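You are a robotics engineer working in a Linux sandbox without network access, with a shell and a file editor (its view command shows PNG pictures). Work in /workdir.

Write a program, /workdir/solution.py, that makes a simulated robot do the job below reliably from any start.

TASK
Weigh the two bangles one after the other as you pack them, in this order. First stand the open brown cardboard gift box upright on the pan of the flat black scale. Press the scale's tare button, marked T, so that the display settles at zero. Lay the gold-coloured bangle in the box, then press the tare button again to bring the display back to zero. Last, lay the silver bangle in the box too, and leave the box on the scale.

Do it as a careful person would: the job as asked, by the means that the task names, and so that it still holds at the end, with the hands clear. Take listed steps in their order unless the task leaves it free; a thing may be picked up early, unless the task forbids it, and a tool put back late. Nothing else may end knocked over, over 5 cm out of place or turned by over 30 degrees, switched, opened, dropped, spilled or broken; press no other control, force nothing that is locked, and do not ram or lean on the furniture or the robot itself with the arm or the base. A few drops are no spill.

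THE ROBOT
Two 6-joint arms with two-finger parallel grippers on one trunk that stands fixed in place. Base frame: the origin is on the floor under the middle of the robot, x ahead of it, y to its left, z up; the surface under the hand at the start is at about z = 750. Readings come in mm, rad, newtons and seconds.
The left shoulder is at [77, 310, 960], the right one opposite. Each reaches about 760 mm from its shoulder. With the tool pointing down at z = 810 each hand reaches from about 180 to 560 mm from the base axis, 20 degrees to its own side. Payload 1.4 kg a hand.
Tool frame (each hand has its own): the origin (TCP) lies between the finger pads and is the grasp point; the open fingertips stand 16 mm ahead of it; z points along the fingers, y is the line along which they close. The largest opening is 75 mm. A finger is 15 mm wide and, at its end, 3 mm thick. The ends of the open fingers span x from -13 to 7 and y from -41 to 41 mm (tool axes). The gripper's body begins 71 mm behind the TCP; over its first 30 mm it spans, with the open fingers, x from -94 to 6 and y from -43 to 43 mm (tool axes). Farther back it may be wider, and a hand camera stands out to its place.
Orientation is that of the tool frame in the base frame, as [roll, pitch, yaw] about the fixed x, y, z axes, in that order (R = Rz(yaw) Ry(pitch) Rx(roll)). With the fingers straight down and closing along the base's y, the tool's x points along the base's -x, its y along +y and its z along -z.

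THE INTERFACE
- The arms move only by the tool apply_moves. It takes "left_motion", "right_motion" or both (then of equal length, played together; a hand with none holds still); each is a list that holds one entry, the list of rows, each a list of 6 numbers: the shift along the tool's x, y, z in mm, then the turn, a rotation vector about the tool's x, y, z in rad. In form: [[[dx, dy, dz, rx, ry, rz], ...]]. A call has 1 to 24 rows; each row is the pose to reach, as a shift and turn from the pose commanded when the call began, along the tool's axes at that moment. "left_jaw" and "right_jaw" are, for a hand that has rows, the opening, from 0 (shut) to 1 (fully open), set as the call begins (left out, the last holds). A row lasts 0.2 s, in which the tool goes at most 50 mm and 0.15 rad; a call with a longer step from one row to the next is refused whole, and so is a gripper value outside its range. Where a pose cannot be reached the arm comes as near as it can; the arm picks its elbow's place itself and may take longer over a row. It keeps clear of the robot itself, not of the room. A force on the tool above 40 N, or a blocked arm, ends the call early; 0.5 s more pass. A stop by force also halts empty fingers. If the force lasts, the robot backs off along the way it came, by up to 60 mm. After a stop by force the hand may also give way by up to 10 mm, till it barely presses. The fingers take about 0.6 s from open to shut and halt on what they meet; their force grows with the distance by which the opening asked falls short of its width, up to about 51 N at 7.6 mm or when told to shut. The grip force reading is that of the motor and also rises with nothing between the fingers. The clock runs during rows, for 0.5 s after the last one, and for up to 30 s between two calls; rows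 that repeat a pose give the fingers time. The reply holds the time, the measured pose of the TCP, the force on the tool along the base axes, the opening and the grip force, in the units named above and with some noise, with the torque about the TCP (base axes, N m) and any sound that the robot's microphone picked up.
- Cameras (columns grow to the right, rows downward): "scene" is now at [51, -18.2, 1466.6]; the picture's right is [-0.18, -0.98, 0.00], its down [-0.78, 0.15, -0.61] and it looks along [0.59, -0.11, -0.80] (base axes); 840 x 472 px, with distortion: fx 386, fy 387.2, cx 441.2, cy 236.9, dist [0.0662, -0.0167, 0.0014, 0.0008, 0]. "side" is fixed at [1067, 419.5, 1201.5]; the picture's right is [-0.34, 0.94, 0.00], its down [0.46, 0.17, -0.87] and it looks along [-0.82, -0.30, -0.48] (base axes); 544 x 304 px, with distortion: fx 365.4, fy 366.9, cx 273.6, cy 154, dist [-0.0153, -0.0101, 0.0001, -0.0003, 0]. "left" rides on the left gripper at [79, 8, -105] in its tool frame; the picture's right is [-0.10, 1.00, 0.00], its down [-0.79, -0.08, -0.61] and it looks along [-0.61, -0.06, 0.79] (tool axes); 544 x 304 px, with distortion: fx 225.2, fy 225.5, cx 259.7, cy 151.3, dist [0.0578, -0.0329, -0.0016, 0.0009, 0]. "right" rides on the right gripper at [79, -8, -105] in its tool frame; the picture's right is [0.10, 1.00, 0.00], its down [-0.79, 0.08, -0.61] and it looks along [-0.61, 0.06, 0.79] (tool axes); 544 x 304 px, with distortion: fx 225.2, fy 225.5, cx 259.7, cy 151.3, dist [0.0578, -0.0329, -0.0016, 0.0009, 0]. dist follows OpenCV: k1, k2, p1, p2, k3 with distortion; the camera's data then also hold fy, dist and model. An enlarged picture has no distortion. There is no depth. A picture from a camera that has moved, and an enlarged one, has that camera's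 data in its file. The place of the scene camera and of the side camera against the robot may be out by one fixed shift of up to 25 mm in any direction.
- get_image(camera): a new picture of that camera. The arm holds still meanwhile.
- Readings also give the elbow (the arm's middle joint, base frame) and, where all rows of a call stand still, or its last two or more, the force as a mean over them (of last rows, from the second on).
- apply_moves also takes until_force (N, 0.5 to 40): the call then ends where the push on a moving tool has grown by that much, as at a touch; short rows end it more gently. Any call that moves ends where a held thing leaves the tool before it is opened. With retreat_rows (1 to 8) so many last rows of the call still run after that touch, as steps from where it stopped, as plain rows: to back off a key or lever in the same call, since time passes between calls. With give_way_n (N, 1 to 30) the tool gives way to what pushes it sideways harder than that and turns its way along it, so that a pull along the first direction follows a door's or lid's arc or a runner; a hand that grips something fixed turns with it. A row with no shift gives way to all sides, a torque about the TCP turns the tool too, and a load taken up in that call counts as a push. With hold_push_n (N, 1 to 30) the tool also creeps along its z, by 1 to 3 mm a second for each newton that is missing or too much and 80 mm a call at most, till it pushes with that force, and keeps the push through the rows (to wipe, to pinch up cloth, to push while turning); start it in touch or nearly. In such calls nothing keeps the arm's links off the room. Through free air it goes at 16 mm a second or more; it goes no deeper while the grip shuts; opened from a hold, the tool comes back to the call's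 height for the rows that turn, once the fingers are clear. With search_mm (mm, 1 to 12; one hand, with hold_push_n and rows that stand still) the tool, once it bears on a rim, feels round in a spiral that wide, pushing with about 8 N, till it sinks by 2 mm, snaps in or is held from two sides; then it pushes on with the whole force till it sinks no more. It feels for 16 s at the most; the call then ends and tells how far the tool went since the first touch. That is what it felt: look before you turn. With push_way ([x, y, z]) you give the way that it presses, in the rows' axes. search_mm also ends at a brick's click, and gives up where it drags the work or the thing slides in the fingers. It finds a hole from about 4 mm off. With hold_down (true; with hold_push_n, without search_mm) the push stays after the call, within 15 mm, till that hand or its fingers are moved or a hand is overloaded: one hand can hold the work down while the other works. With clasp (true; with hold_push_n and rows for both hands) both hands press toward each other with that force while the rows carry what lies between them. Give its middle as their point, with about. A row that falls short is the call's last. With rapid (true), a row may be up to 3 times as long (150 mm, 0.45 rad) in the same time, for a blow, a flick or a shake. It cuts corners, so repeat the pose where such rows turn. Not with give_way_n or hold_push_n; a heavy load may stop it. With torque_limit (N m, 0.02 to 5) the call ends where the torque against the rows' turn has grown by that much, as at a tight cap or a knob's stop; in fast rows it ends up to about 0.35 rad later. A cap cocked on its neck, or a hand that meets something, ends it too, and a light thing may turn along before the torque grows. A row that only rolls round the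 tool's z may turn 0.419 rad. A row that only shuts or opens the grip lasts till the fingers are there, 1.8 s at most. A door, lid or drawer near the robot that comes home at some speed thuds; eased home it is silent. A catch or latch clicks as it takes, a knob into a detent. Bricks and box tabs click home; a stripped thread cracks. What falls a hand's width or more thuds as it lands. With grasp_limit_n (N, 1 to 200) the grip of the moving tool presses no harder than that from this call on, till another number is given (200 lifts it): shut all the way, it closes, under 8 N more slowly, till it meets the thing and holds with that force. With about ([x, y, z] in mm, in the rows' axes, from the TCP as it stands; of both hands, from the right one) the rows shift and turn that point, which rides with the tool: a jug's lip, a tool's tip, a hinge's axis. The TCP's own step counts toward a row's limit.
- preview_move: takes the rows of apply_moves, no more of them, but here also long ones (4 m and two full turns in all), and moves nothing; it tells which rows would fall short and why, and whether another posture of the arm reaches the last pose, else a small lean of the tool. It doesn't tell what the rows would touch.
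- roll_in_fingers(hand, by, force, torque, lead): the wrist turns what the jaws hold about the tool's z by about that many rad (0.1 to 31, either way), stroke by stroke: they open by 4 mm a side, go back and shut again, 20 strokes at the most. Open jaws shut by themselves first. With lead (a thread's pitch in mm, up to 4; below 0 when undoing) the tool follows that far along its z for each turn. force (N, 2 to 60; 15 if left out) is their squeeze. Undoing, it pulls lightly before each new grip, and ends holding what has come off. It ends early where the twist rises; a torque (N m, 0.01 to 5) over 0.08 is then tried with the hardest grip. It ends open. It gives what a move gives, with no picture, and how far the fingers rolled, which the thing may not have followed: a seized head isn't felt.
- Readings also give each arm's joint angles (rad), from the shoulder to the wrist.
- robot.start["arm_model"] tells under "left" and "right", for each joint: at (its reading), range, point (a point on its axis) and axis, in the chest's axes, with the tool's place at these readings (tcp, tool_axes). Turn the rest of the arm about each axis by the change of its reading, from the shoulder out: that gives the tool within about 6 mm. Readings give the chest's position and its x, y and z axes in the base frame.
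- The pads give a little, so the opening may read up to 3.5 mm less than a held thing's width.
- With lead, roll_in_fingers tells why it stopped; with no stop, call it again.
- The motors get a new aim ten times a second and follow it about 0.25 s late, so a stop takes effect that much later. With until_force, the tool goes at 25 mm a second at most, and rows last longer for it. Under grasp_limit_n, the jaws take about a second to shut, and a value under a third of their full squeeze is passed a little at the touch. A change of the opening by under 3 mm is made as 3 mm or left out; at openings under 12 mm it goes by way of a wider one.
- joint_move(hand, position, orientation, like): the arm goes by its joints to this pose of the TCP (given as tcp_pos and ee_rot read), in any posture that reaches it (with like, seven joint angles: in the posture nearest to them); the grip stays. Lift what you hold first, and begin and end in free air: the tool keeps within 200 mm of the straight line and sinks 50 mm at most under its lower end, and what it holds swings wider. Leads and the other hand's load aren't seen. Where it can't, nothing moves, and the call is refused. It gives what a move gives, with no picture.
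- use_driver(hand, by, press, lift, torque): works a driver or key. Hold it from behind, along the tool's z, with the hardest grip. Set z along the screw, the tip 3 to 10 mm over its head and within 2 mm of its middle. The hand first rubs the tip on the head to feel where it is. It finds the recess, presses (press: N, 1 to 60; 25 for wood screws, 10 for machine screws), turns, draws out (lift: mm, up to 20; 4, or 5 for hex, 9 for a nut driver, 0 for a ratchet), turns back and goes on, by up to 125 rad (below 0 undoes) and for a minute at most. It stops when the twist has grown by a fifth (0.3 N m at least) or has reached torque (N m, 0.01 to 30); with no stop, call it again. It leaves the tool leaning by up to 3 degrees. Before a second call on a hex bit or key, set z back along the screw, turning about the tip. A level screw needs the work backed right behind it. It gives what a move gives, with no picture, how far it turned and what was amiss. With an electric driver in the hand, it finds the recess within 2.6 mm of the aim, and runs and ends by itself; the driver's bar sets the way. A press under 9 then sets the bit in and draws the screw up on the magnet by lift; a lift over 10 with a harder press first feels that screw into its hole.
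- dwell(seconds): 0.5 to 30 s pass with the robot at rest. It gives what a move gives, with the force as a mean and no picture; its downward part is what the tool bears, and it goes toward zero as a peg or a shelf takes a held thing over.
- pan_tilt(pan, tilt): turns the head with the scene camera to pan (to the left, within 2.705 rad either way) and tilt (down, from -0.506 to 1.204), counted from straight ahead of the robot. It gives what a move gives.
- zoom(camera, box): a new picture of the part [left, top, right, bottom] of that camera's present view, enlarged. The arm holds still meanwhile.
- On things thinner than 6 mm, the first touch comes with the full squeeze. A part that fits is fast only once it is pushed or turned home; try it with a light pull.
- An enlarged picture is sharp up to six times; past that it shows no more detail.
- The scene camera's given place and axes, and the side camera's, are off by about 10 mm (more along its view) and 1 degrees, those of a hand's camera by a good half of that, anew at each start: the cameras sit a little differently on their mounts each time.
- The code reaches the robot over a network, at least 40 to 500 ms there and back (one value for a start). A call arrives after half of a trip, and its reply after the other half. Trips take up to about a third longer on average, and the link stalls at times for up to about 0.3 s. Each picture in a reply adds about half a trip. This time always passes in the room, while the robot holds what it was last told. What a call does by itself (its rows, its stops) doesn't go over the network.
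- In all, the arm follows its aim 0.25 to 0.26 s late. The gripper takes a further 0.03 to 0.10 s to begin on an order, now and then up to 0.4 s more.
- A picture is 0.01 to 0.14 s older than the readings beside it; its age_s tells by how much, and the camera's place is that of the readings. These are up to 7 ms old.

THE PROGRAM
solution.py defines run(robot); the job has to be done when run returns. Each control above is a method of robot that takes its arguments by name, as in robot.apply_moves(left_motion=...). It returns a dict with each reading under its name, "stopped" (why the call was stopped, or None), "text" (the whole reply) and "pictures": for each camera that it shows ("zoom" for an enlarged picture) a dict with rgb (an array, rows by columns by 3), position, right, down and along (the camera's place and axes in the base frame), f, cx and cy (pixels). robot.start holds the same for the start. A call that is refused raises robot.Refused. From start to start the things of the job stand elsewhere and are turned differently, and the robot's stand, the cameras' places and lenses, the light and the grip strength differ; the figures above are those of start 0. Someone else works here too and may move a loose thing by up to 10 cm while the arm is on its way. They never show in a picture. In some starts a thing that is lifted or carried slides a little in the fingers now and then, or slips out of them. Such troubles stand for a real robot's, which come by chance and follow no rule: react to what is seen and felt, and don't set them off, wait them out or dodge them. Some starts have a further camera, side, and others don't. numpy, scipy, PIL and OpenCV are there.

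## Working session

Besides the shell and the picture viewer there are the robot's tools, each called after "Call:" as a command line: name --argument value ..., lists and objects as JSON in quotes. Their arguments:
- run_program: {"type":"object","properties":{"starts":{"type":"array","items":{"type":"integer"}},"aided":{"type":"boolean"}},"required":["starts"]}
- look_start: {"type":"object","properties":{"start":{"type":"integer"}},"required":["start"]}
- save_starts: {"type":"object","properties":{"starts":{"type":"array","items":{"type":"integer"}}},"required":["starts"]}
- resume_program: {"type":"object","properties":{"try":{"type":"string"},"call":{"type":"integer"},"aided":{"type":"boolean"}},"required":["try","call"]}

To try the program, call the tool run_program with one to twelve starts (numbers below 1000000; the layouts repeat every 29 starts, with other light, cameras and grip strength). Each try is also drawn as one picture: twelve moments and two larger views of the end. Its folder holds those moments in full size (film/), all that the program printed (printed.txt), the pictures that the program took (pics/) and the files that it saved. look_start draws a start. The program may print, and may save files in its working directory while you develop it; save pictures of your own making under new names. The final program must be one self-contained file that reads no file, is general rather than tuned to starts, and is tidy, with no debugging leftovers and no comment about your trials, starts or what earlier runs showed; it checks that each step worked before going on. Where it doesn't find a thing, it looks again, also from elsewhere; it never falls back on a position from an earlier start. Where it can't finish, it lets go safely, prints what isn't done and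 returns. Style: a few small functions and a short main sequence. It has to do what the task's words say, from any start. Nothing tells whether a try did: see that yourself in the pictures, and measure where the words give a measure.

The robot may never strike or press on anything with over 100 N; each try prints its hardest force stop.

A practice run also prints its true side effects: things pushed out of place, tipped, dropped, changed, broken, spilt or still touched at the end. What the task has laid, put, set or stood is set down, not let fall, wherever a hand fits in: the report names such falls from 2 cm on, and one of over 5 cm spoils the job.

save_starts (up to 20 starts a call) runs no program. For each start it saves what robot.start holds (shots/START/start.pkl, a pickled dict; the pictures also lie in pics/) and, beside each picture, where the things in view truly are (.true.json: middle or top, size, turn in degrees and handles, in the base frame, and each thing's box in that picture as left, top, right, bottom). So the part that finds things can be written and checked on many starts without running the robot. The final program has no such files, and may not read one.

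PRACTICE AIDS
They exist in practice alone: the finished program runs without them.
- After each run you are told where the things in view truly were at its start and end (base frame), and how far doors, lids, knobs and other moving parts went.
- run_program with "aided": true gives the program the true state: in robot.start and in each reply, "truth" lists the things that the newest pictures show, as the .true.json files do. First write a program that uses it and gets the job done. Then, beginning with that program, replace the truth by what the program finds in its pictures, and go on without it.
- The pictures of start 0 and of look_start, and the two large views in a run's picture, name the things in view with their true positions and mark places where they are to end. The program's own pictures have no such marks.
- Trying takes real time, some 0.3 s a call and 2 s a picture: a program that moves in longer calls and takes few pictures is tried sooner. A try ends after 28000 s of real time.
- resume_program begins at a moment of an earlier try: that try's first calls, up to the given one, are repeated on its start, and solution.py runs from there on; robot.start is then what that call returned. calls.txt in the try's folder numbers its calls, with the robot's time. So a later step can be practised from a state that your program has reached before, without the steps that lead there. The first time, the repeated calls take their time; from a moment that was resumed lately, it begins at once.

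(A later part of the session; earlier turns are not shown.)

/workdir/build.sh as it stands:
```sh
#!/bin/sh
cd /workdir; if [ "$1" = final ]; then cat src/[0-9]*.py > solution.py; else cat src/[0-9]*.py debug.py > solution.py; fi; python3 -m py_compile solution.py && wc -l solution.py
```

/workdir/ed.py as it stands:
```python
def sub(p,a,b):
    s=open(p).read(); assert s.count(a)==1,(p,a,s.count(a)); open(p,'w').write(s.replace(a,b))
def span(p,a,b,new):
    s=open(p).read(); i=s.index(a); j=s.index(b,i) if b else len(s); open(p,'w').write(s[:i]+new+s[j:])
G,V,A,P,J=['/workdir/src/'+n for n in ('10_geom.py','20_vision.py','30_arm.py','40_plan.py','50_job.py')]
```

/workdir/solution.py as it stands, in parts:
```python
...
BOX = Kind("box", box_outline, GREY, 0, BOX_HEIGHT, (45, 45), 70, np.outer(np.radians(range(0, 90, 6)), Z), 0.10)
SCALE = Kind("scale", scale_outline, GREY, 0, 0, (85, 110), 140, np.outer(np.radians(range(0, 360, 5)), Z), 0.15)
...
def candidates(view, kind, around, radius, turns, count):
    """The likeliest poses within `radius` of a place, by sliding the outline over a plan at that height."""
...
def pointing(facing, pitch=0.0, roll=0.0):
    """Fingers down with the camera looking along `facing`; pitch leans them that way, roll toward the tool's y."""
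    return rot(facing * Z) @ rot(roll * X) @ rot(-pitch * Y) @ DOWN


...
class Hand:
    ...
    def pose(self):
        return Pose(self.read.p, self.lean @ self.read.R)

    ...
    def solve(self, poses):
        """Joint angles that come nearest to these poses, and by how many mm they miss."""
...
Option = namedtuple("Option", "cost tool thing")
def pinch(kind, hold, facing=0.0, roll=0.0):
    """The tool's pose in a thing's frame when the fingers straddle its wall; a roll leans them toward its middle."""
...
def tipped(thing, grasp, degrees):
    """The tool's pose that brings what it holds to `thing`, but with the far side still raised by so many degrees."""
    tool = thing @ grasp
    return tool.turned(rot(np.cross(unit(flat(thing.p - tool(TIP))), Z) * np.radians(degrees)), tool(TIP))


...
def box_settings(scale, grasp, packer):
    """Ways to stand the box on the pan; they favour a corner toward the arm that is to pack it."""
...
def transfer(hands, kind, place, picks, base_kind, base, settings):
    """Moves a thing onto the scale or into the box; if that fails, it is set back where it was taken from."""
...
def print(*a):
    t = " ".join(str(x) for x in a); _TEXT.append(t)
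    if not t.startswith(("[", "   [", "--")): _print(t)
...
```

Call:
run_program --starts '[116,118,120,148,154,165,167,169]'

```text
start 116: the program ran to its end; ended at 463 s after 237 calls; force stops 0; side effects: none; picture: runs/015_start116/film.png
truly, at the start (base frame, mm): gift box middle [696.0, 194.0, 764.0], turned -31.0 degrees; kitchen scale pan top [550.0, -55.0, 768.0], turned -135.0 degrees; kitchen scale tare button middle [438.0, -21.0, 769.0], slid to -0.0 (shut 0.0, open 2.0); brass bangle middle [393.0, -107.0, 752.0], turned -142.0 degrees; gift box top [696.0, 194.0, 751.0], turned -31.0 degrees; silver bangle middle [400.0, -262.0, 752.0], turned -135.0 degrees; kitchen scale middle [537.0, -42.0, 759.0], turned -135.0 degrees; pliers middle [595.0, -294.0, 758.0], turned -65.0 degrees; teaspoon middle [488.0, -417.0, 757.0], turned -50.0 degrees; ruler middle [580.0, -410.0, 751.0], turned -43.0 degrees
truly, at the end (base frame, mm): gift box middle [545.0, -57.0, 782.0], turned -103.0 degrees; kitchen scale pan top [550.0, -55.0, 768.0], turned -135.0 degrees; kitchen scale tare button middle [438.0, -21.0, 769.0], slid to -0.0 (shut 0.0, open 2.0); brass bangle middle [551.0, -58.0, 772.0], turned -148.0 degrees; gift box top [545.0, -57.0, 769.0], turned -103.0 degrees; silver bangle middle [549.0, -55.0, 777.0], turned -111.0 degrees
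truly, parts that move: kitchen scale tare button slides from 0 (shut) to 2 (open) mm: -0 at the start, -0 to 1.4 on the way, -0 at the end; bead organiser lid turns from 0 (shut) to 110 (open) degrees: -0 at the start, -0 to -0 on the way, -0 at the end; middle right bead cabinet drawer slides from 0 (shut) to 125 (open) mm: 0 at the start, 0 to 0 on the way, 0 at the end; top third bead cabinet drawer slides from 0 (shut) to 125 (open) mm: 0 at the start, 0 to 0 on the way, 0 at the end; middle third bead cabinet drawer slides from 0 (shut) to 125 (open) mm: 0 at the start, 0 to 0 on the way, 0 at the end; bottom third bead cabinet drawer slides from 0 (shut) to 125 (open) mm: 0 at the start, 0 to 0 on the way, 0 at the end; middle second bead cabinet drawer slides from 0 (shut) to 125 (open) mm: 0 at the start, 0 to 0 on the way, 0 at the end; top second bead cabinet drawer slides from 0 (shut) to 125 (open) mm: 0 at the start, 0 to 0 on the way, 0 at the end
Setback: TEST let go of the box at 0.44, width 0.0
Setback: TEST let go of the gold bangle at 0.26, width 0.0
inside Hand gold bangle True m0.81 [-1.2 -6.7  0.6] tilt 0.5 call 152
Setback: TEST let go of the silver bangle at 0.09, width 0.0
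inside Hand silver bangle True m1.00 [ 4.1 -3.   6.3] tilt 1.4 call 232
Done: both bangles are weighed and lie in the box on the scale.

start 118: the program ran to its end; ended at 413 s after 244 calls; force stops 0; side effects: none; picture: runs/015_start118/film.png
truly, at the start (base frame, mm): gift box middle [607.0, 228.0, 764.0], turned -38.0 degrees; kitchen scale pan top [550.0, 16.0, 768.0], turned -135.0 degrees; kitchen scale tare button middle [438.0, 50.0, 769.0], slid to -0.0 (shut 0.0, open 2.0); brass bangle middle [426.0, -76.0, 752.0], turned -82.0 degrees; gift box top [607.0, 228.0, 751.0], turned -38.0 degrees; silver bangle middle [404.0, -207.0, 752.0], turned -36.0 degrees; pliers middle [595.0, -223.0, 758.0], turned -65.0 degrees; kitchen scale middle [537.0, 28.0, 759.0], turned -135.0 degrees; teaspoon middle [488.0, -346.0, 757.0], turned -50.0 degrees; ruler middle [580.0, -339.0, 751.0], turned -43.0 degrees
truly, at the end (base frame, mm): gift box middle [542.0, 9.0, 782.0], turned -93.0 degrees; kitchen scale pan top [550.0, 16.0, 768.0], turned -135.0 degrees; kitchen scale tare button middle [438.0, 50.0, 769.0], slid to -0.0 (shut 0.0, open 2.0); brass bangle middle [551.0, 13.0, 772.0], turned -110.0 degrees; gift box top [542.0, 9.0, 769.0], turned -93.0 degrees; silver bangle middle [546.0, 15.0, 777.0], turned -34.0 degrees
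truly, parts that move: kitchen scale tare button slides from 0 (shut) to 2 (open) mm: -0 at the start, -0 to 1.4 on the way, -0 at the end; bead organiser lid turns from 0 (shut) to 110 (open) degrees: -0 at the start, -0 to -0 on the way, -0 at the end; middle left bead cabinet drawer slides from 0 (shut) to 125 (open) mm: 0 at the start, 0 to 0 on the way, 0 at the end; middle third bead cabinet drawer slides from 0 (shut) to 125 (open) mm: 0 at the start, 0 to 0 on the way, 0 at the end
Setback: TEST let go of the box at 0.37, width 0.0
ZERO? None 84
Setback: TEST let go of the gold bangle at 0.45, width 0.0
inside Hand gold bangle True m0.79 [ 6.6 -5.5  9.1] tilt 3.1 call 159
ZERO? None 174
Setback: TEST let go of the silver bangle at 0.28, width 0.0
inside Hand silver bangle True m0.98 [5.  5.4 4.4] tilt 1.2 call 240
Done: both bangles are weighed and lie in the box on the scale.

start 120: the program ran to its end; ended at 378 s after 242 calls; force stops 0; side effects: none; picture: runs/015_start120/film.png
truly, at the start (base frame, mm): gift box middle [707.0, 148.0, 764.0], turned -166.0 degrees; kitchen scale pan top [550.0, 16.0, 768.0], turned -135.0 degrees; kitchen scale tare button middle [438.0, 50.0, 769.0], slid to -0.0 (shut 0.0, open 2.0); brass bangle middle [355.0, -45.0, 752.0], turned -111.0 degrees; gift box top [707.0, 148.0, 751.0], turned -166.0 degrees; silver bangle middle [362.0, -212.0, 752.0], turned -22.0 degrees; pliers middle [595.0, -223.0, 758.0], turned -65.0 degrees; kitchen scale middle [537.0, 28.0, 759.0], turned -135.0 degrees; teaspoon middle [488.0, -346.0, 757.0], turned -50.0 degrees; ruler middle [580.0, -339.0, 751.0], turned -43.0 degrees
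truly, at the end (base frame, mm): gift box middle [547.0, 18.0, 782.0], turned -160.0 degrees; kitchen scale pan top [550.0, 16.0, 768.0], turned -135.0 degrees; kitchen scale tare button middle [438.0, 50.0, 769.0], slid to -0.0 (shut 0.0, open 2.0); brass bangle middle [553.0, 20.0, 772.0], turned -129.0 degrees; gift box top [547.0, 18.0, 769.0], turned -160.0 degrees; silver bangle middle [554.0, 13.0, 777.0], turned -47.0 degrees
truly, parts that move: kitchen scale tare button slides from 0 (shut) to 2 (open) mm: -0 at the start, -0 to 2 on the way, -0 at the end; bead organiser lid turns from 0 (shut) to 110 (open) degrees: -0 at the start, -0 to -0 on the way, -0 at the end; middle left bead cabinet drawer slides from 0 (shut) to 125 (open) mm: 0 at the start, 0 to 0 on the way, 0 at the end; top third bead cabinet drawer slides from 0 (shut) to 125 (open) mm: 0 at the start, 0 to 0 on the way, 0 at the end; middle third bead cabinet drawer slides from 0 (shut) to 125 (open) mm: 0 at the start, 0 to 0 on the way, 0 at the end
Setback: TEST let go of the box at 0.45, width 0.0
ZERO? None 80
Setback: TEST let go of the gold bangle at 0.28, width 0.0
inside Hand gold bangle True m0.81 [5.  1.7 4.5] tilt 3.9 call 153
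ZERO? None 168
Setback: TEST let go of the silver bangle at 0.75, width 0.0
inside Hand silver bangle True m0.97 [ 6.  -7.9  2.9] tilt 1.6 call 238
Done: both bangles are weighed and lie in the box on the scale.

start 148: the program ran to its end; ended at 391 s after 237 calls; force stops 0; side effects: none; picture: runs/015_start148/film.png
truly, at the start (base frame, mm): gift box middle [696.0, 113.0, 764.0], turned -175.0 degrees; kitchen scale pan top [550.0, -55.0, 768.0], turned -135.0 degrees; kitchen scale tare button middle [438.0, -20.0, 769.0], slid to -0.0 (shut 0.0, open 2.0); brass bangle middle [337.0, -274.0, 752.0], turned 79.0 degrees; gift box top [696.0, 113.0, 751.0], turned -175.0 degrees; silver bangle middle [438.0, -212.0, 752.0], turned 122.0 degrees; kitchen scale middle [537.0, -42.0, 759.0], turned -135.0 degrees; pliers middle [595.0, -294.0, 758.0], turned -65.0 degrees; teaspoon middle [488.0, -417.0, 757.0], turned -50.0 degrees
truly, at the end (base frame, mm): gift box middle [544.0, -57.0, 782.0], turned 166.0 degrees; kitchen scale pan top [550.0, -55.0, 768.0], turned -135.0 degrees; kitchen scale tare button middle [438.0, -20.0, 769.0], slid to -0.0 (shut 0.0, open 2.0); brass bangle middle [547.0, -55.0, 772.0], turned 121.0 degrees; gift box top [544.0, -57.0, 769.0], turned 166.0 degrees; silver bangle middle [547.0, -55.0, 777.0], turned 135.0 degrees
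truly, parts that move: kitchen scale tare button slides from 0 (shut) to 2 (open) mm: -0 at the start, -0 to 1.4 on the way, -0 at the end; bead organiser lid turns from 0 (shut) to 110 (open) degrees: -0 at the start, -0 to -0 on the way, -0 at the end; top right bead cabinet drawer slides from 0 (shut) to 125 (open) mm: 0 at the start, 0 to 0 on the way, 0 at the end; top third bead cabinet drawer slides from 0 (shut) to 125 (open) mm: 0 at the start, 0 to 0 on the way, 0 at the end; middle second bead cabinet drawer slides from 0 (shut) to 125 (open) mm: 0 at the start, 0 to 0 on the way, 0 at the end; top second bead cabinet drawer slides from 0 (shut) to 125 (open) mm: 0 at the start, 0 to 0 on the way, 0 at the end
Setback: TEST let go of the box at 0.72, width 0.0
Setback: TEST let go of the gold bangle at 0.24, width 0.0
inside Hand gold bangle True m0.74 [ 1.2 -3.8  3.1] tilt 2.6 call 149
Setback: TEST let go of the silver bangle at 0.44, width 0.0
inside Hand silver bangle True m1.00 [ 3.6 -1.1  6. ] tilt 4.5 call 232
Done: both bangles are weighed and lie in the box on the scale.

start 154: the program ran to its end; ended at 378 s after 217 calls; force stops 0; side effects: none; picture: runs/015_start154/film.png
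truly, at the start (base frame, mm): gift box middle [699.0, 139.0, 764.0], turned 166.0 degrees; kitchen scale pan top [550.0, -55.0, 768.0], turned -135.0 degrees; kitchen scale tare button middle [438.0, -20.0, 769.0], slid to -0.0 (shut 0.0, open 2.0); brass bangle middle [361.0, -195.0, 752.0], turned 135.0 degrees; gift box top [699.0, 139.0, 751.0], turned 166.0 degrees; silver bangle middle [454.0, -230.0, 752.0], turned 44.0 degrees; kitchen scale middle [537.0, -42.0, 759.0], turned -135.0 degrees; pliers middle [595.0, -294.0, 758.0], turned -65.0 degrees; teaspoon middle [488.0, -417.0, 757.0], turned -50.0 degrees
truly, at the end (base frame, mm): gift box middle [540.0, -65.0, 782.0], turned 157.0 degrees; kitchen scale pan top [550.0, -55.0, 768.0], turned -135.0 degrees; kitchen scale tare button middle [438.0, -20.0, 769.0], slid to -0.0 (shut 0.0, open 2.0); brass bangle middle [531.0, -69.0, 772.0], turned 150.0 degrees; gift box top [540.0, -65.0, 769.0], turned 157.0 degrees; silver bangle middle [544.0, -61.0, 776.0], turned -159.0 degrees
truly, parts that move: kitchen scale tare button slides from 0 (shut) to 2 (open) mm: -0 at the start, -0 to 1.4 on the way, -0 at the end; bead organiser lid turns from 0 (shut) to 110 (open) degrees: -0 at the start, -0 to -0 on the way, -0 at the end; top right bead cabinet drawer slides from 0 (shut) to 125 (open) mm: 0 at the start, 0 to 0 on the way, 0 at the end; middle right bead cabinet drawer slides from 0 (shut) to 125 (open) mm: 0 at the start, 0 to 0 on the way, 0 at the end; top third bead cabinet drawer slides from 0 (shut) to 125 (open) mm: 0 at the start, 0 to 0 on the way, 0 at the end; middle third bead cabinet drawer slides from 0 (shut) to 125 (open) mm: 0 at the start, 0 to 0 on the way,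 0 at the end; top second bead cabinet drawer slides from 0 (shut) to 125 (open) mm: 0 at the start, 0 to 0 on the way, 0 at the end; middle second bead cabinet drawer slides from 0 (shut) to 125 (open) mm: 0 at the start, 0 to 0 on the way, 0 at the end
Setback: TEST let go of the box at 0.54, width 0.0
Setback: TEST let go of the gold bangle at 0.95, width 0.0
inside Head gold bangle True m0.73 [-2.6 -6.9 -0.1] tilt 1.1 call 125
Setback: TEST let go of the silver bangle at 0.68, width 0.0
inside Hand silver bangle True m0.98 [ 4.2 -3.5  3.8] tilt 4.8 call 213
Done: both bangles are weighed and lie in the box on the scale.

start 165: the program ran to its end; ended at 372 s after 245 calls; force stops 0; side effects: none; picture: runs/015_start165/film.png
truly, at the start (base frame, mm): gift box middle [266.0, 611.0, 764.0], turned 15.0 degrees; kitchen scale pan top [328.0, 350.0, 768.0], turned -90.0 degrees; kitchen scale tare button middle [224.0, 295.0, 769.0], slid to -0.0 (shut 0.0, open 2.0); brass bangle middle [217.0, 63.0, 752.0], turned 159.0 degrees; gift box top [266.0, 611.0, 751.0], turned 15.0 degrees; silver bangle middle [328.0, 74.0, 752.0], turned 105.0 degrees; kitchen scale middle [310.0, 350.0, 759.0], turned -90.0 degrees; teaspoon middle [540.0, 50.0, 757.0], turned -5.0 degrees; pliers middle [528.0, 213.0, 758.0], turned -20.0 degrees; ruler middle [600.0, 120.0, 751.0], turned 2.0 degrees; rose pendant middle [530.0, 716.0, 769.0], turned -90.0 degrees
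truly, at the end (base frame, mm): gift box middle [326.0, 351.0, 782.0], turned 15.0 degrees; kitchen scale pan top [328.0, 350.0, 768.0], turned -90.0 degrees; kitchen scale tare button middle [224.0, 295.0, 769.0], slid to -0.0 (shut 0.0, open 2.0); brass bangle middle [323.0, 347.0, 772.0], turned 179.0 degrees; gift box top [326.0, 351.0, 769.0], turned 15.0 degrees; silver bangle middle [318.0, 353.0, 777.0], turned 101.0 degrees
truly, parts that move: kitchen scale tare button slides from 0 (shut) to 2 (open) mm: -0 at the start, -0 to 2 on the way, -0 at the end; bead organiser lid turns from 0 (shut) to 110 (open) degrees: -0 at the start, -0 to -0 on the way, -0 at the end; 4 mm gold ring lid turns from 0 (shut) to 105 (open) degrees: -0 at the start, -0 to -0 on the way, -0 at the end; 4 mm silver ring lid turns from 0 (shut) to 105 (open) degrees: -0 at the start, -0 to -0 on the way, -0 at the end; 5 mm gold ring lid turns from 0 (shut) to 105 (open) degrees: -0 at the start, -0 to -0 on the way, -0 at the end
Setback: TEST let go of the box at 0.82, width 0.5
ZERO? None 89
Setback: TEST let go of the gold bangle at 0.39, width 0.9
inside Hand gold bangle True m0.66 [-3.4 -3.8  3.2] tilt 1.3 call 160
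ZERO? None 173
Setback: TEST let go of the silver bangle at 0.82, width 0.0
inside Hand silver bangle True m1.00 [-9.3  3.   3.7] tilt 1.7 call 241
Done: both bangles are weighed and lie in the box on the scale.

start 167: the program ran to its end; ended at 438 s after 234 calls; force stops 0; side effects: none; picture: runs/015_start167/film.png
truly, at the start (base frame, mm): gift box middle [421.0, 697.0, 764.0], turned 66.0 degrees; kitchen scale pan top [428.0, 350.0, 768.0], turned -90.0 degrees; kitchen scale tare button middle [324.0, 295.0, 769.0], slid to -0.0 (shut 0.0, open 2.0); brass bangle middle [369.0, 73.0, 752.0], turned -138.0 degrees; gift box top [421.0, 697.0, 751.0], turned 66.0 degrees; silver bangle middle [408.0, 199.0, 752.0], turned 77.0 degrees; kitchen scale middle [410.0, 350.0, 759.0], turned -90.0 degrees; pliers middle [628.0, 212.0, 758.0], turned -20.0 degrees; teaspoon middle [640.0, 50.0, 757.0], turned -5.0 degrees
truly, at the end (base frame, mm): gift box middle [429.0, 360.0, 782.0], turned 71.0 degrees; kitchen scale pan top [428.0, 350.0, 768.0], turned -90.0 degrees; kitchen scale tare button middle [324.0, 295.0, 769.0], slid to -0.0 (shut 0.0, open 2.0); brass bangle middle [425.0, 358.0, 772.0], turned -54.0 degrees; gift box top [429.0, 360.0, 769.0], turned 71.0 degrees; silver bangle middle [426.0, 369.0, 777.0], turned 97.0 degrees
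truly, parts that move: kitchen scale tare button slides from 0 (shut) to 2 (open) mm: -0 at the start, -0 to 1.9 on the way, -0 at the end; bead organiser lid turns from 0 (shut) to 110 (open) degrees: -0 at the start, -0 to -0 on the way, -0 at the end
Setback: TEST let go of the box at 0.33, width 0.0
ZERO? None 85
Setback: TEST let go of the gold bangle at 0.71, width 0.0
inside Hand gold bangle True m0.73 [-1.4  5.9  7.6] tilt 2.7 call 154
ZERO? None 168
Setback: TEST let go of the silver bangle at 0.43, width 0.0
inside Hand silver bangle True m1.00 [9.  7.2 4.5] tilt 7.5 call 231
Done: both bangles are weighed and lie in the box on the scale.

start 169: the program ran to its end; ended at 347 s after 207 calls; force stops 0; side effects: none; picture: runs/015_start169/film.png
truly, at the start (base frame, mm): gift box middle [718.0, 57.0, 764.0], turned -125.0 degrees; kitchen scale pan top [550.0, -55.0, 768.0], turned -135.0 degrees; kitchen scale tare button middle [438.0, -21.0, 769.0], slid to -0.0 (shut 0.0, open 2.0); brass bangle middle [256.0, -190.0, 752.0], turned -20.0 degrees; gift box top [718.0, 57.0, 751.0], turned -125.0 degrees; silver bangle middle [443.0, -243.0, 752.0], turned 136.0 degrees; teaspoon middle [488.0, -417.0, 757.0], turned -50.0 degrees; pliers middle [595.0, -294.0, 758.0], turned -65.0 degrees; kitchen scale middle [537.0, -42.0, 759.0], turned -135.0 degrees; ruler middle [580.0, -410.0, 751.0], turned -43.0 degrees
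truly, at the end (base frame, mm): gift box middle [546.0, -61.0, 782.0], turned -108.0 degrees; kitchen scale pan top [550.0, -55.0, 768.0], turned -135.0 degrees; kitchen scale tare button middle [438.0, -21.0, 769.0], slid to -0.0 (shut 0.0, open 2.0); brass bangle middle [551.0, -60.0, 772.0], turned -112.0 degrees; gift box top [546.0, -61.0, 769.0], turned -108.0 degrees; silver bangle middle [545.0, -70.0, 777.0], turned 147.0 degrees
truly, parts that move: kitchen scale tare button slides from 0 (shut) to 2 (open) mm: -0 at the start, -0 to 1.4 on the way, -0 at the end; bead organiser lid turns from 0 (shut) to 110 (open) degrees: -0 at the start, -0 to -0 on the way, -0 at the end; top right bead cabinet drawer slides from 0 (shut) to 125 (open) mm: 0 at the start, 0 to 0 on the way, 0 at the end; middle right bead cabinet drawer slides from 0 (shut) to 125 (open) mm: 0 at the start, 0 to 0 on the way, 0 at the end; top third bead cabinet drawer slides from 0 (shut) to 125 (open) mm: 0 at the start, 0 to 0 on the way, 0 at the end; middle third bead cabinet drawer slides from 0 (shut) to 125 (open) mm: 0 at the start, 0 to 0 on the way, 0 at the end; middle second bead cabinet drawer slides from 0 (shut) to 125 (open) mm: 0 at the start, 0 to 0 on the way, 0 at the end; top second bead cabinet drawer slides from 0 (shut) to 125 (open) mm: 0 at the start, 0 to 0 on the way, 0 at the end
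Setback: TEST let go of the box at 0.42, width 0.0
Setback: TEST let go of the gold bangle at 0.67, width 0.0
inside Hand gold bangle True m0.79 [ 0.4 -4.1 -2.5] tilt 3.2 call 150
Setback: TEST let go of the silver bangle at 0.95, width 0.0
inside Head silver bangle True m0.93 [ 8.2 -8.   0. ] tilt 4.9 call 205
Done: both bangles are weighed and lie in the box on the scale.
```

```bash
cd /workdir && cp -r src src_v3 && ./build.sh final && (python3 -m pyflakes solution.py 2>&1 | head); python3 - <<'E'
import ast,re,collections
s=open('/workdir/solution.py').read(); t=ast.parse(s)
names=[n.name for n in ast.walk(t) if isinstance(n,(ast.FunctionDef,ast.ClassDef))]
for n in t.body:
    if isinstance(n,ast.Assign):
        names+=[x.id for x in ast.walk(n.targets[0]) if isinstance(x,ast.Name)]
print('unused',[n for n in names if len(re.findall(r'\b'+n+r'\b',s))<2 and not n.startswith('__')])
print('long',[(i+1,len(l)) for i,l in enumerate(s.split('\n')) if len(l)>120])
print('funcs',sorted(((n.end_lineno-n.lineno+1,n.name) for n in ast.walk(t) if isinstance(n,ast.FunctionDef)),reverse=True)[:12])
print(repr(s[-200:])); print(re.findall(r'open\(|pickle|truth|trial|start \d|TEST',s))
E
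```

```text
1039 solution.py
python3.13: No module named pyflakes
unused ['run']
long [(260, 121), (333, 131), (479, 123), (729, 121), (754, 122), (778, 127), (786, 125), (925, 122), (977, 124)]
funcs [(33, 'edge_offsets'), (27, 'candidates'), (26, 'find'), (22, 'transfer'), (19, 'play'), (18, 'refine'), (18, 'put'), (18, 'line_up'), (17, 'tare'), (16, 'box_outline'), (15, 'solve'), (15, 'shows_zero')]
'b.persist(job.park, tries=2)\n            print("Not done:", "; ".join(words for words, _ in steps[k:]))\n            return\n    print("Done: both bangles are weighed and lie in the box on the scale.")\n'
[]
```

```bash
cd /workdir && for n in 260 333 479 729 754 778 786 925 977; do sed -n "${n}p" solution.py; done
```

```text
def refine(view, kind, start, reaches=(8, 8, 5, 5, 3, 3, 2, 1.5, 1.5), slack=(30, 30, 15, 0.08, 0.08, 0.3), pivot=0 * Z):
    starts = [expected] + [start for up in (-12, 0, 12) for start in candidates(view, kind, expected.p + up * Z, radius, LEANS, 4)]
            change = np.linalg.solve(slopes @ slopes.transpose(0, 2, 1) + 30 * np.eye(6), slopes @ miss[..., None])[..., 0]
    return [Option(0.3 * degrees + 3 * (degrees > 0), box @ pinch(BOX, hold, wall * np.pi / 2, np.radians(degrees)), box)
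    """Ways round a bangle; they favour its lowest part, and room for the fingers from the `others`, each (kind, pose)."""
            options.append(Option(1.5 * (np.ptp(both, axis=0).max() - 78) + 0.4 * degrees, tipped(ring, grasp, degrees), ring))
            for facing in range(0, 360, 15) for pitch, roll in leans for R in [pointing(*np.radians([facing, pitch, roll]))]]
    """Whether the head or a hand sees a bangle inside the box, clear of its rim; gold shows only faintly on cardboard."""
            transfer(self.hands, BOX, box, box_picks, SCALE, scale, lambda scale, grasp: box_settings(scale, grasp, packer))
```

```bash
cd /workdir && cat > e9.py <<'E'
from ed import *
sub(V,'def refine(view, kind, start, reaches=(8, 8, 5, 5, 3, 3, 2, 1.5, 1.5), slack=(30, 30, 15, 0.08, 0.08, 0.3), pivot=0 * Z):',
 'def refine(view, kind, start, reaches=(8, 8, 5, 5, 3, 3, 2, 1.5, 1.5),\n           slack=(30, 30, 15, 0.08, 0.08, 0.3), pivot=0 * Z):')
sub(V,'[start for up in (-12, 0, 12) for start in candidates(','[start for up in (-12, 0, 12)\n                           for start in candidates(')
sub(A,'''            change = np.linalg.solve(slopes @ slopes.transpose(0, 2, 1) + 30 * np.eye(6), slopes @ miss[..., None])[..., 0]
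''','''            damped = slopes @ slopes.transpose(0, 2, 1) + 30 * np.eye(6)
            change = np.linalg.solve(damped, slopes @ miss[..., None])[..., 0]
''')
sub(P,'''    return [Option(0.3 * degrees + 3 * (degrees > 0), box @ pinch(BOX, hold, wall * np.pi / 2, np.radians(degrees)), box)
            for wall in range(4) for degrees in range(0, 55, 5)]''','''    """Ways to pinch one of the box's four walls; they favour upright fingers."""
    return [Option(0.3 * roll + 3 * (roll > 0), box @ pinch(BOX, hold, wall * np.pi / 2, np.radians(roll)), box)
            for wall in range(4) for roll in range(0, 55, 5)]''')
sub(P,'"""Ways round a bangle; they favour its lowest part, and room for the fingers from the `others`, each (kind, pose)."""',
 '"""Ways round a bangle; they favour its lowest part, and room from the `others`, each a kind and a pose."""')
sub(P,'''            options.append(Option(1.5 * (np.ptp(both, axis=0).max() - 78) + 0.4 * degrees, tipped(ring, grasp, degrees), ring))
''','''            cost = 1.5 * (np.ptp(both, axis=0).max() - 78) + 0.4 * degrees
            options.append(Option(cost, tipped(ring, grasp, degrees), ring))
''')
sub(P,'''            for facing in range(0, 360, 15) for pitch, roll in leans for R in [pointing(*np.radians([facing, pitch, roll]))]]''',
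'''            for facing in range(0, 360, 15) for pitch, roll in leans
            for R in [pointing(*np.radians([facing, pitch, roll]))]]''')
sub(J,'"""Whether the head or a hand sees a bangle inside the box, clear of its rim; gold shows only faintly on cardboard."""',
 '"""Whether the head or a hand sees a bangle inside the box, clear of its rim; gold is faint on cardboard."""')
sub(J,'''            transfer(self.hands, BOX, box, box_picks, SCALE, scale, lambda scale, grasp: box_settings(scale, grasp, packer))
''','''            transfer(self.hands, BOX, box, box_picks,
                     SCALE, scale, lambda scale, grasp: box_settings(scale, grasp, packer))
''')
E
python3 e9.py && ./build.sh final && awk 'length>120' solution.py | wc -l && md5sum solution.py && python3 -c "
print([(s, s%29) for s in range(203,232)])"
```

```text
1046 solution.py
0
5dc75889027bcaa846c6e9fa0a85edb2  solution.py
[(203, 0), (204, 1), (205, 2), (206, 3), (207, 4), (208, 5), (209, 6), (210, 7), (211, 8), (212, 9), (213, 10), (214, 11), (215, 12), (216, 13), (217, 14), (218, 15), (219, 16), (220, 17), (221, 18), (222, 19), (223, 20), (224, 21), (225, 22), (226, 23), (227, 24), (228, 25), (229, 26), (230, 27), (231, 28)]
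```

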